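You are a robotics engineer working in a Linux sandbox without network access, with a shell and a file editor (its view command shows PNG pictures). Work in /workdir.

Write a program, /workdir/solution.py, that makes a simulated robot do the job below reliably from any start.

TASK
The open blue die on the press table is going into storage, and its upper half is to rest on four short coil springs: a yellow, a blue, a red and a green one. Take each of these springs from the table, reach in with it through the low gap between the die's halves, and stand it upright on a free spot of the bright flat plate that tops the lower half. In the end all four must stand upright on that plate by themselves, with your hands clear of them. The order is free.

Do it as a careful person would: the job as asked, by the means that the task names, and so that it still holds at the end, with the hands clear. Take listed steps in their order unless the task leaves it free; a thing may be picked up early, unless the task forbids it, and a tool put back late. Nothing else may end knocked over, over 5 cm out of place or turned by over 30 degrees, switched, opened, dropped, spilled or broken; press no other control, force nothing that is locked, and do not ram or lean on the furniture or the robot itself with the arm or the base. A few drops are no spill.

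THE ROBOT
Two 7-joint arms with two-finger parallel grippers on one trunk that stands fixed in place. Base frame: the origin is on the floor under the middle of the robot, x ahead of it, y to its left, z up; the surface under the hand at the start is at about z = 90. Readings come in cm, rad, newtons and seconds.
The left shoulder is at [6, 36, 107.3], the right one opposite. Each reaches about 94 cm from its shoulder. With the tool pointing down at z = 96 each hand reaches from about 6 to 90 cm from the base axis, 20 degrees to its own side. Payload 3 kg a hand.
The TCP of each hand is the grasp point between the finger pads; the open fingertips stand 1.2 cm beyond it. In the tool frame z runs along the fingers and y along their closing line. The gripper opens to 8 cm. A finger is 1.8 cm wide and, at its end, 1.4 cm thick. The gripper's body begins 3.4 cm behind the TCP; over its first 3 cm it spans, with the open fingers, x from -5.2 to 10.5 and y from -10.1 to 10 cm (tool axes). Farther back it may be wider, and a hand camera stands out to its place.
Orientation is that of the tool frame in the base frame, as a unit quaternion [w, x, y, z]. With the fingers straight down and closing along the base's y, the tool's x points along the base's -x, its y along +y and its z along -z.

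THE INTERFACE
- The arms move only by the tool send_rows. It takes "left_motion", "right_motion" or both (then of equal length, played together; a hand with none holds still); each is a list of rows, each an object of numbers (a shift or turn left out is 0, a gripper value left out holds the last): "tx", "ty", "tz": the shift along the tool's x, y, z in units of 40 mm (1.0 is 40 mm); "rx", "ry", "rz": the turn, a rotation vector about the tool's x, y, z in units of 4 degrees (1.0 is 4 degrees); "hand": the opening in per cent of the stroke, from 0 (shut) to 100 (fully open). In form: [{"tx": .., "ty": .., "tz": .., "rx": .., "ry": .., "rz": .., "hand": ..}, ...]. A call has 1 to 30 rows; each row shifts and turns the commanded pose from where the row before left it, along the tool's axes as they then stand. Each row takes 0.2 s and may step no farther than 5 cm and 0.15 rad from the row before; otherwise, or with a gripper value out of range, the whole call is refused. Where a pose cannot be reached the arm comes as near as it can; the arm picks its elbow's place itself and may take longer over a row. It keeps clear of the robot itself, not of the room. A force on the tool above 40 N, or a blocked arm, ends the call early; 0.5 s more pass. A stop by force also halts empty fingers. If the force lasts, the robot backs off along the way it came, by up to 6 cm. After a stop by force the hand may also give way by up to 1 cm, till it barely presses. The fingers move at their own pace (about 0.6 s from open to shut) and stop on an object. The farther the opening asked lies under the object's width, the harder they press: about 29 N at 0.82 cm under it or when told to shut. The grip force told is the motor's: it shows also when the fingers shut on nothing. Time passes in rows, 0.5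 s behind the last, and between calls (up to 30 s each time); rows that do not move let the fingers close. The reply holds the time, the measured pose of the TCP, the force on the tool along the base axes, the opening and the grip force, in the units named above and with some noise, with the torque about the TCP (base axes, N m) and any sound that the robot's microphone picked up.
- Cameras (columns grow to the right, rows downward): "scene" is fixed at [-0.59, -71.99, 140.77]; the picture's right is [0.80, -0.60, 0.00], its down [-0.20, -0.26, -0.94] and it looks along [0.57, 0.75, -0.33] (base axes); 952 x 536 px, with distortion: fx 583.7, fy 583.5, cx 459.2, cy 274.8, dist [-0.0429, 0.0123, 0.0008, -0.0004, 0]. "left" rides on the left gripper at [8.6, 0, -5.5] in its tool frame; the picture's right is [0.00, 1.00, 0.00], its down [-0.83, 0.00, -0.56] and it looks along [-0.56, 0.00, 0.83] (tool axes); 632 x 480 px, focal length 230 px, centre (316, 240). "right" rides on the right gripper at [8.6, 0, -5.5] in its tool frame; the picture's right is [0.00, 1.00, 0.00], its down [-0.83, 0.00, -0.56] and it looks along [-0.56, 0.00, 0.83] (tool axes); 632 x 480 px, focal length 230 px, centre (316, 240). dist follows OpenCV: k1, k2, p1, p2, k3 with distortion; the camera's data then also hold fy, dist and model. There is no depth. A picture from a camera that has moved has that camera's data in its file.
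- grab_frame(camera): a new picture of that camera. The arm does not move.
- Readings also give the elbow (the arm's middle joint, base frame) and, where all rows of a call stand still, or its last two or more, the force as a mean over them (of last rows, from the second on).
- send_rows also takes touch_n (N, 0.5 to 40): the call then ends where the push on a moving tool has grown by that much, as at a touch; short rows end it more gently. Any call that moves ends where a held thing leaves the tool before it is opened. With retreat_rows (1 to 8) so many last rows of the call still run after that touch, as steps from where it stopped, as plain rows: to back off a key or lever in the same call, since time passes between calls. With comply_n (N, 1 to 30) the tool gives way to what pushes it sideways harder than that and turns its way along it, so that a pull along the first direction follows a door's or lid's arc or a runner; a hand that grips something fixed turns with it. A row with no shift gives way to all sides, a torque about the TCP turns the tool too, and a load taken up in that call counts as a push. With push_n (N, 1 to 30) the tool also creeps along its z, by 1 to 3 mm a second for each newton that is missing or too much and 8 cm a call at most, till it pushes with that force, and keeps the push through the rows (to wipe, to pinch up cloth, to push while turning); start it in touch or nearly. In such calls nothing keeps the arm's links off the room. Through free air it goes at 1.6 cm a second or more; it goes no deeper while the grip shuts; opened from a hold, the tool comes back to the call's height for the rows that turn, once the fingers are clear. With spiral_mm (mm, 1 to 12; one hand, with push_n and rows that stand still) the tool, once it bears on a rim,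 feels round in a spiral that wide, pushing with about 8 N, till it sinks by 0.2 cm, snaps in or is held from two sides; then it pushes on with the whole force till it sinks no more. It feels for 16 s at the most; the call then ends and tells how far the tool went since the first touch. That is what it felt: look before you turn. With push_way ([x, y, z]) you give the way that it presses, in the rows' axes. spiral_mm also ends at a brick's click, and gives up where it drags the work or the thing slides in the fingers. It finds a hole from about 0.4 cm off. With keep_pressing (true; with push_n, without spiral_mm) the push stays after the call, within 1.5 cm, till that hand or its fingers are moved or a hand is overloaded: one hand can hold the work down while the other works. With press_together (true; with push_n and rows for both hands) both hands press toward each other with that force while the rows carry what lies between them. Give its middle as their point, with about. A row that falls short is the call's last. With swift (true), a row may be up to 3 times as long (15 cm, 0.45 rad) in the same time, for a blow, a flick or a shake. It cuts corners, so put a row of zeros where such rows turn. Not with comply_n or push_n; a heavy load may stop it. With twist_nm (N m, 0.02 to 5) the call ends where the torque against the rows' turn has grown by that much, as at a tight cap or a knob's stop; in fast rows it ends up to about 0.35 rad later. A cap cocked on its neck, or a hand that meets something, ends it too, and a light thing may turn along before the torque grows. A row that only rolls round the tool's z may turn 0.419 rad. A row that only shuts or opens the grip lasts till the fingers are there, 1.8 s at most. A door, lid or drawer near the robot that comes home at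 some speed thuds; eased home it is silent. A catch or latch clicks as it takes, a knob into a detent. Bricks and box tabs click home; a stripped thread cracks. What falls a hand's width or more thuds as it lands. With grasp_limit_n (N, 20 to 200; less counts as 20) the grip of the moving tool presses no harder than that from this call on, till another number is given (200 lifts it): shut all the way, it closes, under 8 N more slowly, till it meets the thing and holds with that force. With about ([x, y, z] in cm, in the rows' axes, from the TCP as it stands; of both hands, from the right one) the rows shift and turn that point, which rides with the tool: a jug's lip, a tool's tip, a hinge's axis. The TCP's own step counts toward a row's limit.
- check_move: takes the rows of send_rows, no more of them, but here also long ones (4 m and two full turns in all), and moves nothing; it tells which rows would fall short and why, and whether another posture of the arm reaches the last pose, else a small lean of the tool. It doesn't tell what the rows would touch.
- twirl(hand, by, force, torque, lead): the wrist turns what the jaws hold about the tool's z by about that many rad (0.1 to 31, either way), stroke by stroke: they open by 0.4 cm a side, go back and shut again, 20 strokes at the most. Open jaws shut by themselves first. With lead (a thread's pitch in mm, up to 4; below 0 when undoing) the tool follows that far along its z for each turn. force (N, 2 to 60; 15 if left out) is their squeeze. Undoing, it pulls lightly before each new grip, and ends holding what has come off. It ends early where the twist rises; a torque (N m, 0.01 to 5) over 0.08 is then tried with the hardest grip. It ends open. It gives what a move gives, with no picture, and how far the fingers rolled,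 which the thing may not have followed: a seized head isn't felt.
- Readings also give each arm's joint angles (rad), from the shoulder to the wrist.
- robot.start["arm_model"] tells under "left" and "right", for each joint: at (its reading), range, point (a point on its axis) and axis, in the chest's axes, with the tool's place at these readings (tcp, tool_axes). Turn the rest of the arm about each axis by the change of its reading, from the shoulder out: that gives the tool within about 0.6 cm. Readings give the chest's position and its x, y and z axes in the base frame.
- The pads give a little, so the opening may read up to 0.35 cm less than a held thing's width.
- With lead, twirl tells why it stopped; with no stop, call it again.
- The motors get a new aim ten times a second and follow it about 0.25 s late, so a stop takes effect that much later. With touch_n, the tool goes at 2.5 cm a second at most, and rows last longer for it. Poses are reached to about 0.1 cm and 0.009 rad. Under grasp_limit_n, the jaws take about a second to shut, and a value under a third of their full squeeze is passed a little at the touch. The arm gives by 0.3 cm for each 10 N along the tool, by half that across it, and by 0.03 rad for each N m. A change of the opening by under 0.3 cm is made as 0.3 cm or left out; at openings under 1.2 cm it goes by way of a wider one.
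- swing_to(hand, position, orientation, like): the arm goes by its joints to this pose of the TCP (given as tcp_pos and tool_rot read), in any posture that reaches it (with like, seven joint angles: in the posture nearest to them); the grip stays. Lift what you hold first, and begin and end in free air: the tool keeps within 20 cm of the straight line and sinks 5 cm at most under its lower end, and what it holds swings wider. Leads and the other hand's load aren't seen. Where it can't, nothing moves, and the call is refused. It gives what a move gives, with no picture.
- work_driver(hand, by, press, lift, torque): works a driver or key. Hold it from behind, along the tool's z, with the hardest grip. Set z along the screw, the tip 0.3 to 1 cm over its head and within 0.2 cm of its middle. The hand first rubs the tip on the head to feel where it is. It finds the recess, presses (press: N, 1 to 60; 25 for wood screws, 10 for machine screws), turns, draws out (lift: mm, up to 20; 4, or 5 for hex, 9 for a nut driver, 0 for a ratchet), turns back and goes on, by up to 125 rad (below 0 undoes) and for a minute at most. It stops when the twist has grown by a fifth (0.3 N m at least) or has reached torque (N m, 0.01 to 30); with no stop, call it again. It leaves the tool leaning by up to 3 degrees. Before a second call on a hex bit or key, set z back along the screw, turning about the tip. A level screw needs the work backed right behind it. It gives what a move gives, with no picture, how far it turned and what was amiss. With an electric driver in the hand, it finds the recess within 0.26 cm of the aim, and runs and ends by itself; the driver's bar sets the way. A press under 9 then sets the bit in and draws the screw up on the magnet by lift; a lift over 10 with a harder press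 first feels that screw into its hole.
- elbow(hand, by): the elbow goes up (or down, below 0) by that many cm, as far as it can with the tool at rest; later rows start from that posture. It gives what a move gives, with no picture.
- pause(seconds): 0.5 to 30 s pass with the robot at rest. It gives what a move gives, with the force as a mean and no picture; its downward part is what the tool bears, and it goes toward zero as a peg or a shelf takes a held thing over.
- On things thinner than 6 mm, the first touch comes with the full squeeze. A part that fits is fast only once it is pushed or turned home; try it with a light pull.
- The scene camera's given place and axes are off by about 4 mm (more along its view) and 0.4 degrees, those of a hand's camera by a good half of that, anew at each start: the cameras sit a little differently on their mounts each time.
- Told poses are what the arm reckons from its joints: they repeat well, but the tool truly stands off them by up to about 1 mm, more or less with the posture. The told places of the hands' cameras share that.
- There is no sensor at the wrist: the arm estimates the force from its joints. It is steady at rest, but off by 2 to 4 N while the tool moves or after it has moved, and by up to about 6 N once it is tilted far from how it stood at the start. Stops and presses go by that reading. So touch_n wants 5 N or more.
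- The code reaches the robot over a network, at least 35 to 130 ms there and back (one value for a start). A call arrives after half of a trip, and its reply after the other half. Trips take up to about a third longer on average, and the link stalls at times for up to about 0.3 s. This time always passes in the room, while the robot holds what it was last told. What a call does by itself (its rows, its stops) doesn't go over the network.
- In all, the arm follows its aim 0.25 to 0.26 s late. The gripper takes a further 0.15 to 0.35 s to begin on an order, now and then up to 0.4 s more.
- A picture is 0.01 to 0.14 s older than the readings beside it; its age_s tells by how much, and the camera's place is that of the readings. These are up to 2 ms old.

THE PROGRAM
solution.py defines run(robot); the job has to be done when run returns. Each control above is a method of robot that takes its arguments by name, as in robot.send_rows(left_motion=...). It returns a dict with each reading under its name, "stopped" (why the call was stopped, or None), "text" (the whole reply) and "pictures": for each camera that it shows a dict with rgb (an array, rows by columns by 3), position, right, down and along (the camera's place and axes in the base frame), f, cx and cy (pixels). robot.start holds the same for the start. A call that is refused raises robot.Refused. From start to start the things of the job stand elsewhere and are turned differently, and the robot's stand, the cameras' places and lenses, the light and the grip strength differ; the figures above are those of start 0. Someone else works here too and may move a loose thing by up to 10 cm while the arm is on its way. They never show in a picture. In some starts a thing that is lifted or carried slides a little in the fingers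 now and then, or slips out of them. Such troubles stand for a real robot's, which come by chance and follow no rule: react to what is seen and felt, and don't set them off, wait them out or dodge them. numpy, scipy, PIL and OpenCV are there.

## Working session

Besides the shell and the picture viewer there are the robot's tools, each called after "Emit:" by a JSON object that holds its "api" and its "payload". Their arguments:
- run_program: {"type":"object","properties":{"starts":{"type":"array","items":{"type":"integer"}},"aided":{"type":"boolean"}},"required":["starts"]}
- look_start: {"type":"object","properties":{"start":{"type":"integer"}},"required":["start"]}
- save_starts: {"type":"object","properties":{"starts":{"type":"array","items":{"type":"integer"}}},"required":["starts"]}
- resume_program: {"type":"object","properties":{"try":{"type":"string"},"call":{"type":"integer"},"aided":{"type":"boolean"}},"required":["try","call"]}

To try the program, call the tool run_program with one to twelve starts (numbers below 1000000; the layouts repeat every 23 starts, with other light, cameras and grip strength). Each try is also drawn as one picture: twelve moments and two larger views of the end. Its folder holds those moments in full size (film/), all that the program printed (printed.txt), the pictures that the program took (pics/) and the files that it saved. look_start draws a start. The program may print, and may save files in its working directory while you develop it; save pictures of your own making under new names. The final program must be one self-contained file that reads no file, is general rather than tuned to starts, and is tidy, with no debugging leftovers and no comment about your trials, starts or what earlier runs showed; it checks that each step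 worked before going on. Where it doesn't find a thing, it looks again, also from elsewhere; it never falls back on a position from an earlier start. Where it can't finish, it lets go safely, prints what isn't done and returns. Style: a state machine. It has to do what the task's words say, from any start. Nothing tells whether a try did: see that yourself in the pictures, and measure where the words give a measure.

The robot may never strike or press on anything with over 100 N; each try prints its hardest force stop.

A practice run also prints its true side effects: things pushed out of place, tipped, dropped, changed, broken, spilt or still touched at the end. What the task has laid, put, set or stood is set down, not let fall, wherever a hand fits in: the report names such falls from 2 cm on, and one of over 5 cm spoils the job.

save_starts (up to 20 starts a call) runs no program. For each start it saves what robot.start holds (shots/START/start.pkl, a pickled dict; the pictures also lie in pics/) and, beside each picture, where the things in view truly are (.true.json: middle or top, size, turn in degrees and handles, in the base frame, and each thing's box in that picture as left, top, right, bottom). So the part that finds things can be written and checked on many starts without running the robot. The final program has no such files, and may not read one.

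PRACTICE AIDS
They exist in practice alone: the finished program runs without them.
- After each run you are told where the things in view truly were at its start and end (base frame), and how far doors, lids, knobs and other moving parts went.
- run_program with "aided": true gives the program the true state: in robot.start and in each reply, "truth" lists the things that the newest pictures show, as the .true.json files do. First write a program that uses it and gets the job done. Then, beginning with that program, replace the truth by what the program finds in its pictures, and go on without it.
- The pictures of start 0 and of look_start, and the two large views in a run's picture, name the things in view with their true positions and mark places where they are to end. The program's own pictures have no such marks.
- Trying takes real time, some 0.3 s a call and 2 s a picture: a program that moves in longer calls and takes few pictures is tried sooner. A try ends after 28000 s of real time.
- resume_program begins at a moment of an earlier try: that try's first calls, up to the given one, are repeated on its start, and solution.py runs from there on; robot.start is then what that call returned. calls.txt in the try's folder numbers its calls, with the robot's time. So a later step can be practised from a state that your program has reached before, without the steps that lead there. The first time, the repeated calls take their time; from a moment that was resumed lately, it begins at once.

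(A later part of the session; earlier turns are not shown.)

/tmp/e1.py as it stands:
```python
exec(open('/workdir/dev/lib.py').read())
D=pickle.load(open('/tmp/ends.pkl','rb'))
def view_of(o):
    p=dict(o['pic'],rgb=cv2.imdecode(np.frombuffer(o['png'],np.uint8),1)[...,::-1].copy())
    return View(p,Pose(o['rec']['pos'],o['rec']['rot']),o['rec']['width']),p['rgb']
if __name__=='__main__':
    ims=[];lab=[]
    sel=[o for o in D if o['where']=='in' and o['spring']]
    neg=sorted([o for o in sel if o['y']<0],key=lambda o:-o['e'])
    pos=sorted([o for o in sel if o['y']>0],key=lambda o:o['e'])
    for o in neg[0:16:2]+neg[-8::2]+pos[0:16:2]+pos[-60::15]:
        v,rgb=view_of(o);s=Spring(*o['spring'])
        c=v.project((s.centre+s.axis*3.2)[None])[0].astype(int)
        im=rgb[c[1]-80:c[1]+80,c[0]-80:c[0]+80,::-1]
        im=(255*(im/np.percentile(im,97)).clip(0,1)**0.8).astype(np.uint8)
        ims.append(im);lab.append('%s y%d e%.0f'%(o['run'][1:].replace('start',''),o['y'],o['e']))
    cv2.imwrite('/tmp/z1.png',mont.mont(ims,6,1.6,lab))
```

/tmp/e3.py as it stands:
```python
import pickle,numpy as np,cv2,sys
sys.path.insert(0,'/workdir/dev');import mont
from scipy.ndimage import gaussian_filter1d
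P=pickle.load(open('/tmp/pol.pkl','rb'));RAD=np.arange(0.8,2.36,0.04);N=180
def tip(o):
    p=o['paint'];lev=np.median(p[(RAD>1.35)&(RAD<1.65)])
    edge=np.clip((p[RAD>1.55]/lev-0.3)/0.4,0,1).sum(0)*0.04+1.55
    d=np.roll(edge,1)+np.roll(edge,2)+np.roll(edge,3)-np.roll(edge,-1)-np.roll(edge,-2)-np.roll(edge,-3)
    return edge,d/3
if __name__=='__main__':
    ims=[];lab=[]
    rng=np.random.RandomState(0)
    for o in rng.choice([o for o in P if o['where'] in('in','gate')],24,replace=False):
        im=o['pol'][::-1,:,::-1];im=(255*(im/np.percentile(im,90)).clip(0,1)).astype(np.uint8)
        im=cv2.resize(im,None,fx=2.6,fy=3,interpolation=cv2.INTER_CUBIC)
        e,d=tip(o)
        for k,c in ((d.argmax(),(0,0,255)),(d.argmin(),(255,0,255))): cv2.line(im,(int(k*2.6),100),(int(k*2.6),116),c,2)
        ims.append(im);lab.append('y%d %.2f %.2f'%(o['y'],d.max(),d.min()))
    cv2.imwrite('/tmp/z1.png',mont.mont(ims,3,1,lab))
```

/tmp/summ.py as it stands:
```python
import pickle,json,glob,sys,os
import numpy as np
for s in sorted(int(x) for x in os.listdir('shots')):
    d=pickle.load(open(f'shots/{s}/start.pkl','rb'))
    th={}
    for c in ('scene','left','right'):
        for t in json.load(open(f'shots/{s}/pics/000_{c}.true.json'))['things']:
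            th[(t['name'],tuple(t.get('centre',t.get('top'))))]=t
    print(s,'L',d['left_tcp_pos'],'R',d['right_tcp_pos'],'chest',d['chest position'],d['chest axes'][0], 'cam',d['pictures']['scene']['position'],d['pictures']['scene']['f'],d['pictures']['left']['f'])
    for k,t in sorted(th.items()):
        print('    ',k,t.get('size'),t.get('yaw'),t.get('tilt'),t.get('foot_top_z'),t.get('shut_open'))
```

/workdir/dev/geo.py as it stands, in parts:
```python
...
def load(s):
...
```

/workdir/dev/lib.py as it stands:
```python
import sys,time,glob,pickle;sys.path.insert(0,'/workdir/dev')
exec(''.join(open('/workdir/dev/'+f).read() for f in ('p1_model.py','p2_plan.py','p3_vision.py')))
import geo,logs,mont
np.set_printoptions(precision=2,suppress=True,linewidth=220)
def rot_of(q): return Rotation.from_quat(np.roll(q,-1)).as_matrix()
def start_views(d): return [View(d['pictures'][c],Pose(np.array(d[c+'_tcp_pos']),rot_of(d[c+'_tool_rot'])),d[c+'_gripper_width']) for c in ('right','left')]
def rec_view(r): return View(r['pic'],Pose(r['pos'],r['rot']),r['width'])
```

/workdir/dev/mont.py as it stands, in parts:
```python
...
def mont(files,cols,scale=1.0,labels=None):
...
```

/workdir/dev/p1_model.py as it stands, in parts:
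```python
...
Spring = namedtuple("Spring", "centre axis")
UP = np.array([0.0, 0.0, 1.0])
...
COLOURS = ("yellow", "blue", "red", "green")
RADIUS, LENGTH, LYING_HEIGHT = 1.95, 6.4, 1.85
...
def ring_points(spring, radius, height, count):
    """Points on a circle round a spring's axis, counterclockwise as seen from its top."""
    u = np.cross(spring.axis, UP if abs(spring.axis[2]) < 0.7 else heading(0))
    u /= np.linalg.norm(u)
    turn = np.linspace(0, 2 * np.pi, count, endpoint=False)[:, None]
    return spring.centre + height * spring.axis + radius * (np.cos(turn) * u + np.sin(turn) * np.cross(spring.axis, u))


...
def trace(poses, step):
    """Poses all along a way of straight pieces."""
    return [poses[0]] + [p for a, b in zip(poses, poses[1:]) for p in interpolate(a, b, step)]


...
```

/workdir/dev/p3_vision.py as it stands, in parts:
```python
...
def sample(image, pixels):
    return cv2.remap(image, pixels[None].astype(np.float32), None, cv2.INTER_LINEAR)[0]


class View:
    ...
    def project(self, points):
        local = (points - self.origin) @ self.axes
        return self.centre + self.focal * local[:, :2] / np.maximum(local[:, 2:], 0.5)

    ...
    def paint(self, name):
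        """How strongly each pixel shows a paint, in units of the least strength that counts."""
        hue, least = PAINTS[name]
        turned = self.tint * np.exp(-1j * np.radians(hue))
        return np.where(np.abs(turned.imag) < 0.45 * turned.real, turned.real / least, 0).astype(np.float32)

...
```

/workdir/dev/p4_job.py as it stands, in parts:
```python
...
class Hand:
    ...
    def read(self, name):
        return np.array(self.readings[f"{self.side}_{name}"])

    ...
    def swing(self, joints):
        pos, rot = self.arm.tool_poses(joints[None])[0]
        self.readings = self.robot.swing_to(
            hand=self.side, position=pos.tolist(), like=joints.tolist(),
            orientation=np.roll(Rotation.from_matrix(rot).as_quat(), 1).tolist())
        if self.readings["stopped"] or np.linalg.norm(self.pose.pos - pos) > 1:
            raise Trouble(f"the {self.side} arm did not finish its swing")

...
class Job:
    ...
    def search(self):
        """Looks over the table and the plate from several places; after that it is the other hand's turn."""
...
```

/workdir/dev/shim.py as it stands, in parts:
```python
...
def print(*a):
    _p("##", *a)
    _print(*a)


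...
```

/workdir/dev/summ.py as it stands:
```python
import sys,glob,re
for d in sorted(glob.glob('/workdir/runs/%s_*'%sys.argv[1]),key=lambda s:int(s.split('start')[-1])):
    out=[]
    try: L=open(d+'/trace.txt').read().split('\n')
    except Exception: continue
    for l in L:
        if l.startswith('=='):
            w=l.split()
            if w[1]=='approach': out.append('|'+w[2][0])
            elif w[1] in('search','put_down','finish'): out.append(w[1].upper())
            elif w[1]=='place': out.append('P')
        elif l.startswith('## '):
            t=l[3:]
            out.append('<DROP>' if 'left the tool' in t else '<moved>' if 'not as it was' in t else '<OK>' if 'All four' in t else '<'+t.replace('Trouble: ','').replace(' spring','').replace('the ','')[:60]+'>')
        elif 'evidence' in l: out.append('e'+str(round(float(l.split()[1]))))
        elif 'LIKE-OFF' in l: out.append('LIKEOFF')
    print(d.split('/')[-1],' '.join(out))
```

View /tmp/z1.png

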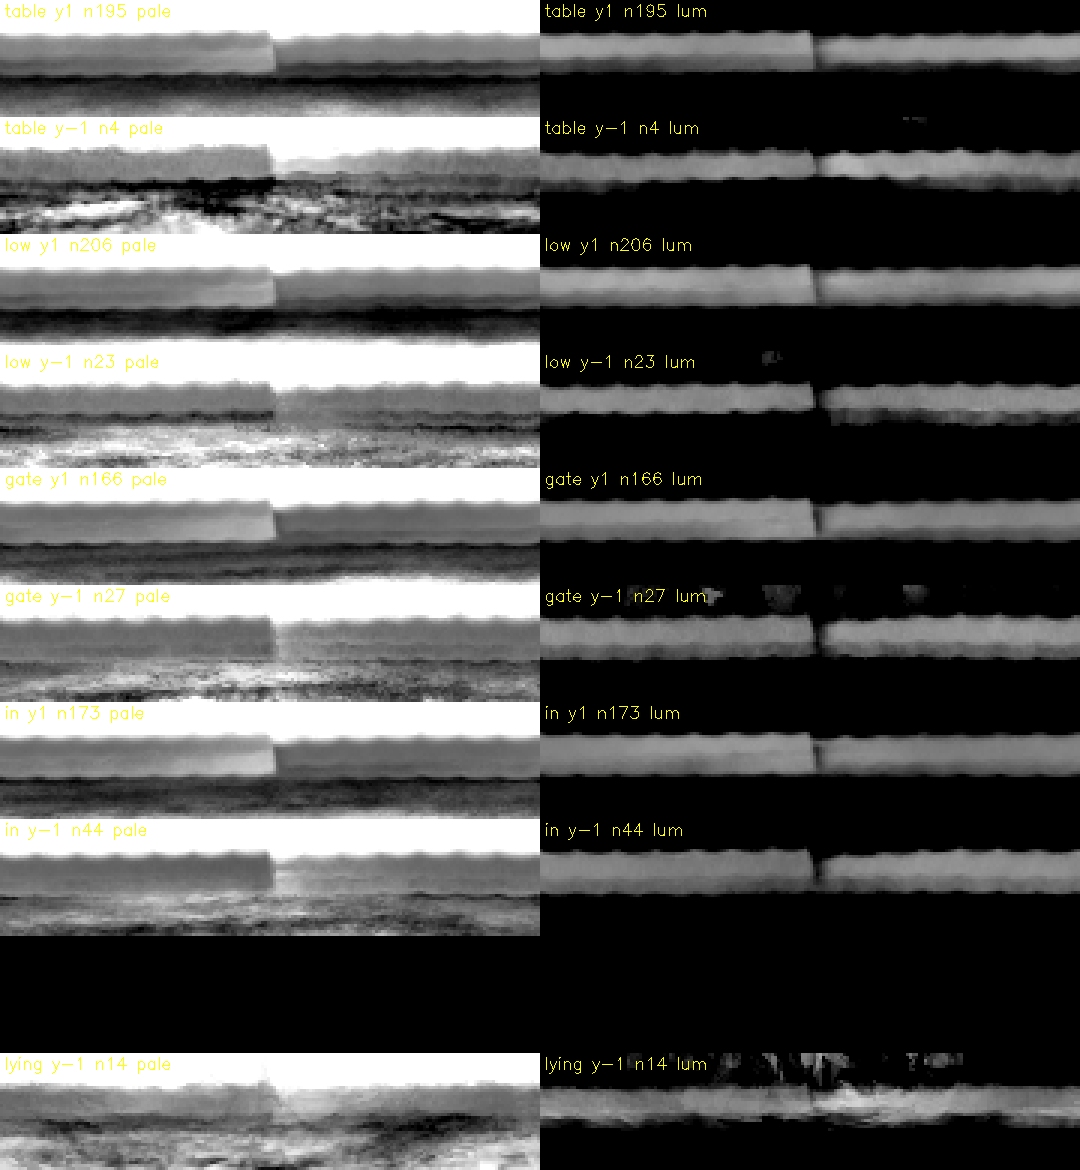

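```bash
cd /workdir && cat > /tmp/e5.py <<'EOF'
exec(open('/tmp/e3.py').read().replace("__name__=='__main__'","False"))
np.set_printoptions(precision=2,suppress=True,linewidth=200)
def feats(o):
    pol=o['pol'];pale=np.log(pol.min(2)/pol.max(2));lum=np.log(pol.max(2))
    ring=(RAD>1.38)&(RAD<1.78);inner=(RAD>0.98)&(RAD<1.26)
    e,d=tip(o);k=d.argmax()
    pr=np.roll(pale,90-k,axis=1);lr=np.roll(lum,90-k,axis=1)
    r2=(RAD>1.33)&(RAD<1.66)
    f=dict(inner=np.median(pale[inner])-np.median(pale[ring]),
       innerlum=np.median(lum[inner])-np.median(lum[ring]),
       step=np.median(pr[r2,78:88])-np.median(pr[r2,93:103]),
       lstep=np.median(lr[r2,78:88])-np.median(lr[r2,93:103]),
       notch=d.max(), e=o['e'],
       dip=np.median(lr[r2,90:93])-0.5*(np.median(lr[r2,84:88])+np.median(lr[r2,96:100])))
    return f
F=[feats(o) for o in P]
for name in F[0]:
    print(name)
    for w in ('table','low','gate','in','lying'):
        s=''
        for y in (1,-1):
            x=np.array([f[name] for f,o in zip(F,P) if o['where']==w and o['y']==y])
            s+='  y%d %s'%(y,np.percentile(x,[0,5,50,95,100]) if len(x) else '')
        print('  %-6s'%w,s)
EOF
python3 /tmp/e5.py
```

```text
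inner
  table    y1 [-0.58 -0.37 -0.23 -0.09  0.1 ]  y-1 [-0.1  -0.09 -0.05  0.17  0.2 ]
  low      y1 [-0.51 -0.46 -0.3  -0.09  0.11]  y-1 [-0.07 -0.01  0.18  0.53  0.59]
  gate     y1 [-0.43 -0.3  -0.18 -0.09 -0.03]  y-1 [-0.15 -0.13  0.05  0.36  0.57]
  in       y1 [-0.49 -0.44 -0.19 -0.04 -0.01]  y-1 [-0.13 -0.1   0.04  0.23  0.32]
  lying    y1   y-1 [-0.42 -0.27  0.16  0.35  0.35]
innerlum
  table    y1 [-1.75 -1.6  -1.24 -0.92 -0.85]  y-1 [-1.25 -1.25 -1.17 -1.11 -1.11]
  low      y1 [-1.65 -1.46 -0.95 -0.72 -0.27]  y-1 [-1.28 -1.27 -1.01 -0.82 -0.67]
  gate     y1 [-1.36 -1.18 -0.98 -0.73 -0.58]  y-1 [-1.25 -1.16 -0.92 -0.69 -0.52]
  in       y1 [-1.35 -1.23 -0.91 -0.67 -0.62]  y-1 [-1.43 -1.28 -0.84 -0.67 -0.62]
  lying    y1   y-1 [-1.2  -1.14 -0.94 -0.04  0.23]
step
  table    y1 [-0.83 -0.37  0.16  0.56  0.72]  y-1 [-0.26 -0.25 -0.06  0.11  0.11]
  low      y1 [-0.77 -0.56  0.15  0.54  0.91]  y-1 [-0.62 -0.38 -0.14  0.17  0.19]
  gate     y1 [-0.59 -0.3   0.16  0.77  1.05]  y-1 [-1.04 -0.78 -0.15  0.18  0.32]
  in       y1 [-0.54 -0.24  0.21  0.73  1.03]  y-1 [-1.2  -0.8  -0.28  0.1   0.19]
  lying    y1   y-1 [-0.54 -0.4  -0.08  0.39  0.4 ]
lstep
  table    y1 [-0.59 -0.26  0.08  0.28  0.49]  y-1 [-0.37 -0.36 -0.05  0.45  0.49]
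  low      y1 [-0.37 -0.19  0.1   0.31  0.44]  y-1 [-0.46 -0.36  0.04  0.34  0.36]
  gate     y1 [-0.43 -0.22  0.11  0.42  0.59]  y-1 [-0.28 -0.28  0.03  0.47  0.5 ]
  in       y1 [-0.41 -0.19  0.09  0.4   0.58]  y-1 [-0.27 -0.26 -0.03  0.25  0.3 ]
  lying    y1   y-1 [-0.34 -0.34 -0.03  0.7   1.14]
notch
  table    y1 [0.04 0.05 0.1  0.18 0.25]  y-1 [0.14 0.14 0.2  0.38 0.4 ]
  low      y1 [0.04 0.05 0.09 0.19 0.28]  y-1 [0.08 0.08 0.12 0.3  0.4 ]
  gate     y1 [0.04 0.05 0.09 0.15 0.17]  y-1 [0.08 0.09 0.15 0.27 0.34]
  in       y1 [0.04 0.05 0.08 0.13 0.15]  y-1 [0.08 0.08 0.14 0.28 0.3 ]
  lying    y1   y-1 [0.11 0.12 0.19 0.43 0.54]
e
  table    y1 [-5.42 -1.78  5.16 18.19 27.36]  y-1 [-10.32  -9.45  -2.91  -0.09   0.13]
  low      y1 [-6.28  0.31  7.06 18.53 37.52]  y-1 [-16.79 -14.62  -2.13   0.97   2.49]
  gate     y1 [-1.38  1.89 13.27 34.37 49.87]  y-1 [-31.61 -14.94  -6.36   0.88   3.23]
  in       y1 [ 0.12  3.3  15.18 31.04 53.16]  y-1 [-35.46 -20.6   -8.11   7.36  12.28]
  lying    y1   y-1 [-18.8  -13.94  -4.3    2.82   5.14]
dip
  table    y1 [-0.28 -0.18 -0.05  0.07  0.19]  y-1 [-0.16 -0.16 -0.14 -0.13 -0.13]
  low      y1 [-0.33 -0.2  -0.05  0.08  0.2 ]  y-1 [-0.48 -0.42 -0.07 -0.    0.03]
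  gate     y1 [-0.48 -0.26 -0.06  0.07  0.34]  y-1 [-0.31 -0.3  -0.1   0.08  0.14]
  in       y1 [-0.3  -0.22 -0.07  0.07  0.19]  y-1 [-0.34 -0.28 -0.08  0.05  0.06]
  lying    y1   y-1 [-0.47 -0.32 -0.05  0.21  0.4 ]
```

```bash
cd /workdir && cat > /tmp/e6.py <<'EOF'
exec(open('/tmp/e3.py').read().replace("__name__=='__main__'","False"))
ims=[];lab=[]
for where in ('low','gate','in'):
  for y in (1,-1):
    A=[];B=[]
    for o in P:
        if o['where']!=where or o['y']!=y: continue
        # align so that column 90 is the side toward the camera
        s=o['spring'];ax=s[1];u=np.cross(ax,[0,0,1.] if abs(ax[2])<0.7 else [1.,0,0]);u/=np.linalg.norm(u);v=np.cross(ax,u)
        t=np.array(o['pic']['position'])-s[0];k=int(round(np.arctan2(t@v,t@u)/2/np.pi*N))
        pol=np.roll(o['pol'],90-k,axis=1)
        pale=np.log(pol.min(2)/pol.max(2)); ring=(RAD>1.3)&(RAD<1.8)
        pale=(pale-np.median(pale[ring]))
        lum=np.log(pol.max(2));lum=lum-np.median(lum[ring])
        A.append(pale);B.append(lum)
    for M,name,g,c in((A,'pale',250,110),(B,'lum',120,200)):
        m=np.median(M,0)[::-1]
        im=np.clip(c+g*m,0,255).astype(np.uint8)
        ims.append(cv2.cvtColor(cv2.resize(im,None,fx=3,fy=3,interpolation=cv2.INTER_NEAREST),cv2.COLOR_GRAY2BGR));lab.append('%s y%d n%d %s'%(where,y,len(A),name))
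cv2.imwrite('/tmp/z1.png',mont.mont(ims,2,1,lab))
EOF
python3 /tmp/e6.py
cat > /tmp/e7.py <<'EOF'
exec(open('/tmp/e1.py').read().replace("__name__=='__main__'","False"))
ims=[];lab=[]
rng=np.random.RandomState(1)
for run in ('010_start5','010_start12','010_start19','010_start22'):
  for y in (1,-1):
    sel=[o for o in D if o['where']=='gate' and o['spring'] and o['run']==run and o['y']==y]
    sel=sorted(sel,key=lambda o:o['colour'])
    seen=set();row=[]
    for o in sel:
        if o['colour'] in seen: continue
        seen.add(o['colour'])
        v,rgb=view_of(o);s=Spring(*o['spring'])
        c=v.project((s.centre+s.axis*3.2)[None])[0].astype(int)
        im=rgb[c[1]-75:c[1]+75,c[0]-75:c[0]+75,::-1]
        im=(255*(im/np.percentile(im,95)).clip(0,1)**0.6).astype(np.uint8)
        row.append(im);lab.append('y%d'%y)
    while len(row)<4: row.append(np.zeros((150,150,3),np.uint8));lab.append('')
    ims+=row
cv2.imwrite('/tmp/z2.png',mont.mont(ims,8,1.3,lab))
EOF
python3 /tmp/e7.py
```

```text
(no output)
```

View /tmp/z1.png

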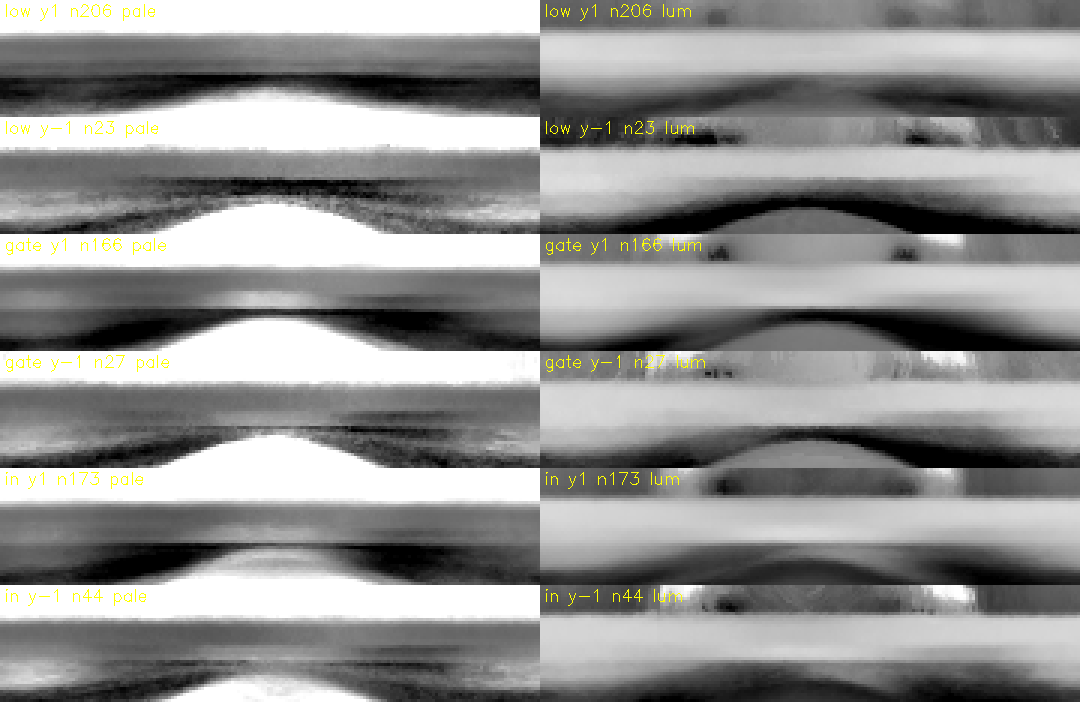

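View /tmp/z2.png

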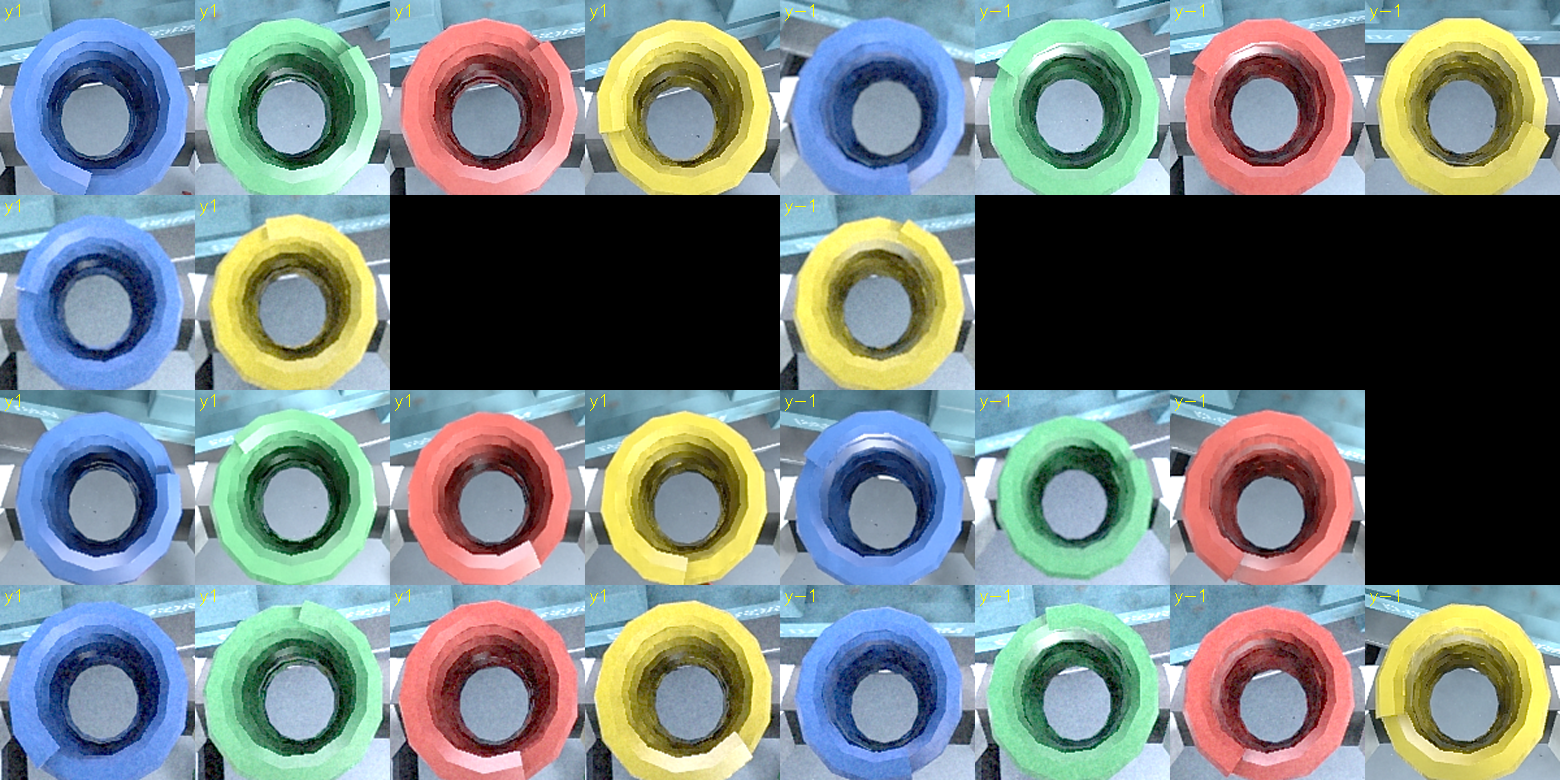

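```bash
cd /workdir && cat > /tmp/e8.py <<'EOF'
exec(open('/tmp/e3.py').read().replace("__name__=='__main__'","False"))
np.set_printoptions(precision=2,suppress=True,linewidth=200)
def far(o):
    s=o['spring'];ax=s[1];u=np.cross(ax,[0,0,1.] if abs(ax[2])<0.7 else [1.,0,0]);u/=np.linalg.norm(u);v=np.cross(ax,u)
    t=np.array(o['pic']['position'])-s[0];k=int(round(np.arctan2(t@v,t@u)/2/np.pi*N))
    return np.roll(o['pol'],-k,axis=1)   # column 90 = far side
for o in P:
    pol=far(o);o['pale']=np.log(pol.min(2)/pol.max(2));o['lum']=np.log(pol.max(2))
    o['pale10']=np.log((pol.min(2)+10)/(pol.max(2)+10))
def auc(x,y): 
    a=x[y>0];b=x[y<0];return (a[:,None]>b[None]).mean()
sel=[o for o in P if o['where'] in('low','gate','in')]
Y=np.array([o['y'] for o in sel])
res=[]
for key in('pale','pale10'):
 for r0,r1 in((0.8,1.1),(0.9,1.2),(0.98,1.26),(1.06,1.26),(0.9,1.3),(1.1,1.3)):
  for half in(15,25,35,45,60):
   for pc in(30,50,75,90):
    for ref in('all','far'):
     ring=(RAD>1.45)&(RAD<1.78);inner=(RAD>r0)&(RAD<r1)
     x=np.array([np.median(o[key][ring] if ref=='all' else o[key][ring,90-half:91+half])-np.percentile(o[key][inner,90-half:91+half],pc) for o in sel])
     res.append((auc(x,Y),key,r0,r1,half,pc,ref))
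for r in sorted(res)[::-1][:12]: print(r)
print(auc(np.array([o['e'] for o in sel]),Y))
EOF
python3 /tmp/e8.py
```

```text
(np.float64(0.9968182705446028), 'pale', 1.06, 1.26, 60, 50, 'all')
(np.float64(0.996310755416748), 'pale', 1.06, 1.26, 60, 50, 'far')
(np.float64(0.9959789186023814), 'pale', 1.1, 1.3, 60, 50, 'all')
(np.float64(0.9955690025375756), 'pale', 1.1, 1.3, 60, 50, 'far')
(np.float64(0.9936951005270349), 'pale', 1.06, 1.26, 60, 30, 'all')
(np.float64(0.9926605504587156), 'pale', 1.06, 1.26, 60, 30, 'far')
(np.float64(0.9921139957056412), 'pale', 1.1, 1.3, 60, 75, 'all')
(np.float64(0.9920554362678118), 'pale', 0.98, 1.26, 60, 50, 'all')
(np.float64(0.9914308022642982), 'pale', 0.98, 1.26, 60, 50, 'far')
(np.float64(0.9914112824516884), 'pale', 1.06, 1.26, 45, 50, 'all')
(np.float64(0.9910794456373219), 'pale', 1.06, 1.26, 45, 50, 'far')
(np.float64(0.9907476088229553), 'pale', 1.06, 1.26, 60, 75, 'all')
0.9719695490923287
```

```bash
cd /workdir && cat > /tmp/e9.py <<'EOF'
exec(open('/tmp/e8.py').read().split("res=[]")[0])
res=[]
for r0,r1 in((1.02,1.22),(1.06,1.26),(1.1,1.22),(1.1,1.26),(1.1,1.3)):
  for half in(55,60,68,75):
   for st in('med','mean'):
    for q0,q1 in((1.3,1.5),(1.34,1.62),(1.45,1.78),(1.3,1.78)):
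     f=np.median if st=='med' else np.mean
     ring=(RAD>q0)&(RAD<q1);inner=(RAD>r0)&(RAD<r1)
     x=np.array([f(o['pale'][ring])-f(o['pale'][inner,90-half:91+half]) for o in sel])
     res.append((round(auc(x,Y),4),r0,r1,half,st,q0,q1))
for r in sorted(res)[::-1][:8]: print(r)
_,r0,r1,half,st,q0,q1=max(res);f=np.median if st=='med' else np.mean
ring=(RAD>q0)&(RAD<q1);inner=(RAD>r0)&(RAD<r1)
for o in P: o['x']=f(o['pale'][ring])-f(o['pale'][inner,90-half:91+half]);o['base']=np.median(o['pale'][ring])
for w in ('table','low','gate','in','lying'):
    s=''
    for y in (1,-1):
        x=np.array([o['x'] for o in P if o['where']==w and o['y']==y])
        s+='  y%d %s'%(y,np.percentile(x,[0,2,10,50,90,98,100]) if len(x) else '')
    print('  %-6s'%w,s)
for c in ('yellow','blue','red','green'):
    s=''
    for y in (1,-1):
        x=np.array([o['x'] for o in sel if o['colour']==c and o['y']==y])
        s+='  y%d %s'%(y,np.percentile(x,[0,2,10,50,90,98,100]) if len(x) else '')
    print('  %-6s'%c,s, np.median([o['base'] for o in sel if o['colour']==c]))
im=np.full((600,900,3),255,np.uint8)
for o in P:
    if o['where'] in('lying',): continue
    cv2.circle(im,(int(450+o['x']*600),int(300-np.clip(o['e'],-29,29)*10)),2 if o['where']=='table' else 3,(255,0,0) if o['y']>0 else (0,0,255),1 if o['where']=='table' else -1)
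cv2.line(im,(450,0),(450,600),0);cv2.line(im,(0,300),(900,300),0)
cv2.imwrite('/tmp/z1.png',im)
EOF
python3 /tmp/e9.py
```

```text
(np.float64(0.9981), 1.1, 1.3, 60, 'mean', 1.45, 1.78)
(np.float64(0.9981), 1.1, 1.3, 55, 'mean', 1.45, 1.78)
(np.float64(0.998), 1.06, 1.26, 55, 'mean', 1.45, 1.78)
(np.float64(0.9979), 1.1, 1.26, 55, 'mean', 1.45, 1.78)
(np.float64(0.9977), 1.1, 1.26, 60, 'mean', 1.45, 1.78)
(np.float64(0.9976), 1.06, 1.26, 60, 'mean', 1.45, 1.78)
(np.float64(0.9974), 1.1, 1.22, 55, 'mean', 1.45, 1.78)
(np.float64(0.997), 1.1, 1.22, 60, 'mean', 1.45, 1.78)
  table    y1 [0.15 0.19 0.23 0.36 0.51 0.58 0.75]  y-1 [-0.11 -0.1  -0.07  0.08  0.16  0.17  0.17]
  low      y1 [0.13 0.19 0.26 0.4  0.59 0.7  0.71]  y-1 [-0.51 -0.46 -0.31 -0.07  0.07  0.09  0.1 ]
  gate     y1 [0.19 0.21 0.25 0.35 0.46 0.53 0.57]  y-1 [-0.42 -0.35 -0.25 -0.02  0.15  0.21  0.23]
  in       y1 [0.16 0.21 0.27 0.37 0.53 0.63 0.68]  y-1 [-0.33 -0.32 -0.31 -0.02  0.18  0.2   0.21]
  lying    y1   y-1 [-0.32 -0.29 -0.19 -0.05  0.35  0.44  0.46]
  yellow   y1 [0.2  0.24 0.3  0.44 0.6  0.7  0.71]  y-1 [-0.51 -0.47 -0.4  -0.18 -0.02  0.01  0.02] -1.598936
  blue     y1 [0.21 0.23 0.28 0.4  0.51 0.57 0.61]  y-1 [-0.31 -0.31 -0.27  0.07  0.18  0.21  0.23] -0.9962563
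  red      y1 [0.16 0.23 0.27 0.35 0.51 0.6  0.63]  y-1 [-0.31 -0.3  -0.27 -0.15  0.08  0.16  0.2 ] -1.3157165
  green    y1 [0.13 0.15 0.21 0.28 0.32 0.37 0.4 ]  y-1 [-0.16 -0.15 -0.13  0.04  0.15  0.2   0.21] -0.65259385
```

View /tmp/z1.png

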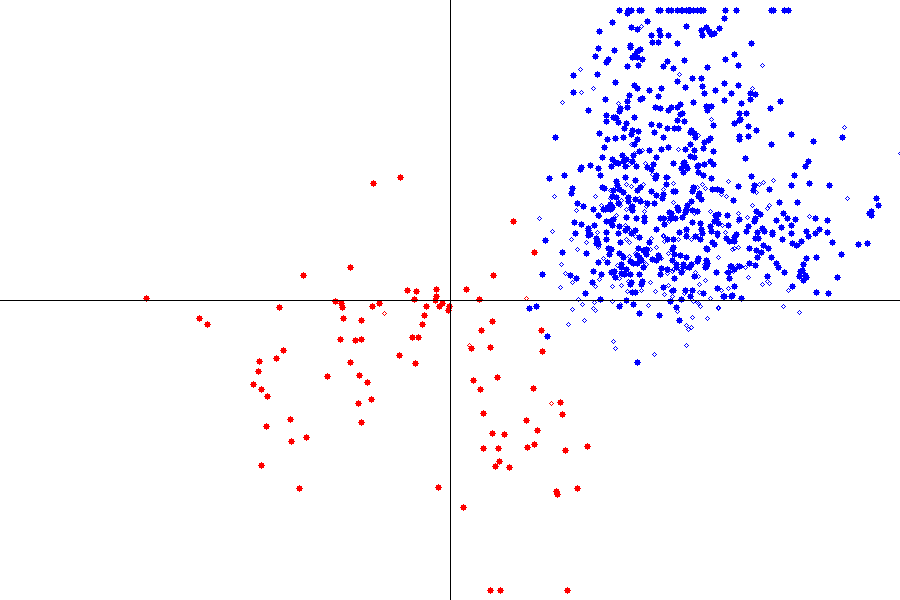

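```bash
cd /workdir && cat > /tmp/e10.py <<'EOF'
import glob,re,numpy as np
np.set_printoptions(precision=2,suppress=True,linewidth=200)
for d in sorted(glob.glob('/workdir/runs/010_*')):
    L=open(d+'/trace.txt').read().split('\n');side=None;pitch=None;z=None;out=[];lying=False
    for l in L:
        w=l.split()
        m=re.search(r'(send_rows|swing_to) +(\w) t=\S+ \[([^\]]*)\] yaw \S+ pitch (\S+)',l)
        if m: side=m.group(2);z=float(m.group(3).split()[2]);pitch=float(m.group(4))
        if l.startswith('== take'): lying=pitch>40; out.append('\n   %s %s %s'%(side,w[2],'LYING' if lying else 'stand'))
        if 'evidence' in l:
            s=np.array([float(x) for x in l.split('[')[1].strip(' ]').split()])
            if pitch<40 and z<110: out.append(' z%d %s'%(z,s))
    print(d[-12:],''.join(out))
EOF
python3 /tmp/e10.py | head -90
```

```text
/010_start12 
   r blue stand z93 [ 0.3   0.04 -0.31] z101 [ 0.44 -0.03 -0.37]
   r red stand z93 [ 0.49  0.03 -0.33]
   r yellow stand z93 [ 0.26  0.04 -0.37] z101 [ 0.39  0.04 -0.43]
   r yellow LYING z101 [ 0.34  0.03 -0.41]
   r blue LYING
   r blue stand z93 [ 0.25  0.05 -0.36] z101 [ 0.32 -0.03 -0.44]
   r green stand z93 [ 0.31  0.01 -0.29]
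   r green stand z93 [ 0.34 -0.05 -0.36] z101 [ 0.43  0.01 -0.34]
   l red LYING z101 [ 0.39 -0.16 -0.03]
   l red LYING z101 [ 0.35 -0.19 -0.08]
   l green LYING
   l green LYING z101 [ 0.36 -0.2  -0.14]
/010_start18 
   r blue stand z93 [ 0.53 -0.2  -0.63] z101 [ 0.53 -0.22 -0.73]
   r yellow stand z93 [ 0.32 -0.23 -0.58] z101 [ 0.35 -0.27 -0.52]
   r blue LYING z101 [ 0.53 -0.27 -0.29]
   r red stand z93 [ 0.26 -0.25 -0.66] z101 [ 0.32 -0.26 -0.6 ]
   r red LYING z101 [ 0.44 -0.22 -0.18]
   r green stand z93 [ 0.33 -0.22 -0.59] z101 [ 0.38 -0.26 -0.66]
   r green LYING z101 [ 0.45 -0.24 -0.28]
   r yellow LYING
   r yellow LYING
   l yellow stand z93 [ 0.53  0.25 -0.26] z101 [ 0.57  0.24 -0.3 ]
/010_start19 
   l blue stand z93 [ 0.32  0.13 -0.37] z101 [ 0.42  0.23 -0.53]
   l blue LYING z101 [ 0.57  0.14 -0.02]
   l red stand z93 [ 0.36  0.16 -0.42] z101 [ 0.38  0.25 -0.45]
   l yellow stand z93 [ 0.36  0.12 -0.41] z101 [ 0.49  0.21 -0.41]
   l red LYING z101 [ 0.57  0.15 -0.05]
   l green stand z93 [ 0.31  0.15 -0.34] z101 [ 0.32  0.18 -0.4 ]
   l green LYING
   r green stand z93 [ 0.35  0.1  -1.01] z101 [ 0.33  0.06 -1.04]
   r yellow LYING
   r yellow LYING
   r yellow LYING
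   l yellow LYING
   l yellow LYING
   l yellow LYING
   l yellow LYING
   r yellow LYING
   r yellow LYING
   r yellow LYING
   r yellow LYING
   l yellow LYING
   l yellow LYING
   l yellow stand
   l yellow LYING
   r yellow LYING
   r yellow LYING
   r yellow LYING
   r yellow LYING
   l yellow LYING
   l yellow LYING
   l yellow LYING
   l yellow LYING
   r yellow LYING
   r yellow LYING
   r yellow LYING
   r yellow LYING
   l yellow LYING
   l yellow LYING
   l yellow LYING
   r yellow LYING
/010_start20 
   r blue stand z93 [ 0.33 -0.21 -0.68] z101 [ 0.36 -0.24 -0.71]
   r red stand z93 [ 0.45 -0.2  -0.55] z101 [ 0.44 -0.22 -0.56]
   r green stand z93 [ 0.44 -0.19 -0.64] z101 [ 0.38 -0.17 -0.68]
   r red LYING z101 [ 0.3  -0.19 -0.32]
   r blue LYING z101 [ 0.41 -0.21 -0.46]
   r yellow stand z93 [ 0.44 -0.13 -0.6 ] z101 [ 0.41 -0.15 -0.64]
   r yellow LYING z101 [ 0.35 -0.21 -0.38]
   r green LYING z101 [ 0.25 -0.2  -0.25]
/010_start22 
   r green stand z93 [ 0.27  0.32 -0.04] z101 [ 0.32  0.33 -0.01]
   r blue stand z93 [0.28 0.31 0.03] z101 [ 0.27  0.32 -0.  ]
   r red stand z93 [0.29 0.32 0.02] z101 [0.36 0.31 0.03]
   r yellow stand z93 [ 0.35  0.31 -0.08] z101 [ 0.32  0.35 -0.07]
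   r green LYING z101 [ 0.43  0.28 -0.19]
   r red LYING z101 [ 0.49  0.28 -0.3 ]
   l yellow LYING z101 [ 0.44  0.06 -0.09]
   r blue LYING z101 [ 0.53  0.38 -0.46]
s/010_start5 
   r red stand z93 [ 0.41 -0.06 -0.05] z101 [ 0.39 -0.02 -0.  ]
   r blue stand z93 [ 0.33 -0.11  0.05] z101 [ 0.39 -0.11 -0.03]
   r red LYING z101 [ 0.21 -0.   -0.46]
   r green stand z93 [ 0.31 -0.1  -0.12] z101 [ 0.4  -0.02 -0.23]
   r yellow stand z93 [ 0.37 -0.04 -0.08] z101 [ 0.49 -0.09 -0.07]
   r green LYING z101 [ 0.19 -0.09 -0.29]
   r blue LYING
```

```bash
cd /workdir && python3 dev/summ.py 010 | sed -E 's/ e-?[0-9]+//g' | cut -c1-900; grep -n "== choose" runs/010_start19/trace.txt | sed -n '10,16p' | cut -c1-330
```

```text
010_start5 |r <flip for data.> PUT_DOWN |b <flip for data.> PUT_DOWN |r P |g <flip for data.> PUT_DOWN |y <flip for data.> PUT_DOWN |g P |b <blue has slid in fingers.> PUT_DOWN |b P |y P FINISH <OK>
010_start12 |b <flip for data.> PUT_DOWN |r <DROP> SEARCH |y <flip for data.> PUT_DOWN |y P |b <DROP> SEARCH |b P |g <green has slid in fingers.> PUT_DOWN <something is in way of green.> SEARCH |g <flip for data.> <DROP> SEARCH |r <flip for data.> PUT_DOWN |r P |g PUT_DOWN <green has left fingers.> SEARCH |g P FINISH <OK>
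010_start18 |b <flip for data.> PUT_DOWN |y <flip for data.> PUT_DOWN |b P |r <flip for data.> PUT_DOWN |r P |g <flip for data.> PUT_DOWN |g P |y PUT_DOWN |y <yellow has slid in fingers.> PUT_DOWN |y P FINISH <OK>
010_start19 |b <flip for data.> PUT_DOWN |b P |r <flip for data.> PUT_DOWN |y <flip for data.> PUT_DOWN |r P |g <flip for data.> PUT_DOWN |g <green has slid in fingers.> PUT_DOWN |g P SEARCH |y PUT_DOWN |y PUT_DOWN |y PUT_DOWN |y PUT_DOWN |y PUT_DOWN |y PUT_DOWN |y PUT_DOWN |y PUT_DOWN |y PUT_DOWN |y PUT_DOWN |y PUT_DOWN |y PUT_DOWN |y PUT_DOWN |y PUT_DOWN |y PUT_DOWN |y PUT_DOWN |y PUT_DOWN |y PUT_DOWN |y PUT_DOWN |y PUT_DOWN |y PUT_DOWN |y PUT_DOWN |y PUT_DOWN |y PUT_DOWN |y PUT_DOWN |y PUT_DOWN |y PUT_DOWN |y PUT_DOWN |y PUT_DOWN |y PUT_DOWN |y PUT_DOWN SEARCH FINISH <Not on plate: yellow, blue.>
010_start20 |b <flip for data.> PUT_DOWN |r <flip for data.> PUT_DOWN |g <flip for data.> PUT_DOWN |r P |b P |y <flip for data.> PUT_DOWN |y P |g P FINISH <OK>
010_start22 |g <flip for data.> PUT_DOWN |b <flip for data.> PUT_DOWN |r <flip for data.> PUT_DOWN |y <flip for data.> PUT_DOWN |g P |r P |y P |b P FINISH <OK>
268:== choose green missing [] {'yellow': '[48.69 -4.55 91.85][-0.56  0.83 -0.  ]', 'blue': '[145.55 -25.77  93.2 ]', 'red': '[ 79.85  15.12 114.2 ]', 'green': '[ 79.85   1.12 114.2 ]'}
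284:== choose yellow missing [] {'yellow': '[48.75  2.12 91.85][-1. -0.  0.]', 'blue': '[145.55 -25.77  93.2 ]', 'red': '[ 79.85  15.12 114.2 ]', 'green': '[ 79.85   1.12 114.2 ]'}
299:== choose yellow missing [] {'yellow': '[48.75  8.12 91.85][-1. -0.  0.]', 'blue': '[145.55 -25.77  93.2 ]', 'red': '[ 79.85  15.12 114.2 ]', 'green': '[ 79.85   1.12 114.2 ]'}
314:== choose yellow missing [] {'yellow': '[48.75  8.12 91.85][-1. -0.  0.]', 'blue': '[145.55 -25.77  93.2 ]', 'red': '[ 79.85  15.12 114.2 ]', 'green': '[ 79.85   1.12 114.2 ]'}
333:== choose yellow missing [] {'yellow': '[48.75  8.12 91.85][-1. -0.  0.]', 'blue': '[145.55 -25.77  93.2 ]', 'red': '[ 79.85  15.12 114.2 ]', 'green': '[ 79.85   1.12 114.2 ]'}
348:== choose yellow missing [] {'yellow': '[48.75  8.12 91.85][-1. -0.  0.]', 'blue': '[145.55 -25.77  93.2 ]', 'red': '[ 79.85  15.12 114.2 ]', 'green': '[ 79.85   1.12 114.2 ]'}
363:== choose yellow missing [] {'yellow': '[48.75  8.12 91.85][-1. -0.  0.]', 'blue': '[145.55 -25.77  93.2 ]', 'red': '[ 79.85  15.12 114.2 ]', 'green': '[ 79.85   1.12 114.2 ]'}
```

```bash
cd /workdir && cat > /tmp/s6.py <<'EOF'
exec(open('/workdir/dev/lib.py').read())
data=pickle.load(open('/tmp/placed.pkl','rb'))
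def scores(view,colour,spring,paints):
    toward = (view.origin - spring.centre) * (1, 1, 0); toward/=np.linalg.norm(toward)
    top=ring_points(spring,1.6,2.8,24); foot=spring.centre+toward*RADIUS-np.outer((1.8,2.2,2.6),UP)
    out=[]
    for a,b in product((0,-0.4,0.4),(0,-0.4,0.4,-0.8,0.8)):
        sh=a*np.cross(UP,toward)+b*UP
        out.append((np.mean(sample(paints[colour],view.project(top+sh))>0.5),max(np.median(sample(p,view.project(foot+sh))) for p in paints.values()),a,b))
    return out
rows=[];neg=[]
for run,r,S in data:
    view=rec_view(r)
    paints={c:cv2.dilate(cv2.medianBlur(view.paint(c),3),np.ones((5,5))) for c in COLOURS}
    for c,spring in S.items():
        sc=scores(view,c,spring,paints)
        b=max(sc,key=lambda s:min(s[0]/0.6,s[1]/1.3))
        rows.append((min(b[0]/0.6,b[1]/1.3),)+b+(run,r['n'],c,len(S)))
        # displaced by 3.5 cm: should be refused
        for d in ((0,3.5,0),(0,-3.5,0),(5,0,0),(-5,0,0)):
            sc=scores(view,c,Spring(spring.centre+d,UP),paints);neg.append((max(min(s[0]/0.6,s[1]/1.3) for s in sc),d))
print(len(rows))
for x in sorted(rows)[:14]: print('%.2f  %.2f %.2f %.1f %.1f'%x[:5],x[5:])
for d in ((0,3.5,0),(0,-3.5,0),(5,0,0),(-5,0,0)): print(d,np.percentile([n for n,e in neg if e==d],[50,90,99,100]))
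EOF
python3 /tmp/s6.py
```

```text
208
1.25  0.75 3.42 0.0 0.0 ('008_start1', 67, 'blue', 4)
1.39  0.83 3.33 0.0 0.0 ('008_start0', 53, 'blue', 3)
1.40  1.00 1.82 0.0 -0.8 ('009_start21', 66, 'blue', 3)
1.46  0.88 2.02 -0.4 0.0 ('008_start3', 45, 'blue', 2)
1.46  0.88 2.11 0.0 -0.8 ('010_start12', 110, 'blue', 2)
1.46  0.88 2.14 0.0 0.0 ('009_start21', 34, 'blue', 1)
1.46  0.88 2.33 0.0 -0.4 ('009_start19', 53, 'blue', 3)
1.46  0.88 2.58 0.0 -0.4 ('009_start4', 39, 'blue', 2)
1.46  0.88 2.87 0.0 0.0 ('008_start0', 104, 'blue', 4)
1.46  0.88 3.27 0.0 0.4 ('009_start15', 62, 'blue', 3)
1.46  0.88 3.57 0.0 -0.4 ('009_start20', 70, 'blue', 4)
1.47  0.96 1.91 0.0 0.4 ('008_start3', 74, 'blue', 3)
1.53  0.92 2.00 0.0 0.0 ('008_start3', 20, 'blue', 1)
1.53  0.92 2.19 -0.4 -0.4 ('009_start5', 53, 'blue', 3)
(0, 3.5, 0) [0.23 0.32 0.42 0.49]
(0, -3.5, 0) [0.27 0.33 0.38 0.42]
(5, 0, 0) [0.56 0.97 1.67 1.67]
(-5, 0, 0) [0.82 1.09 1.32 1.46]
```

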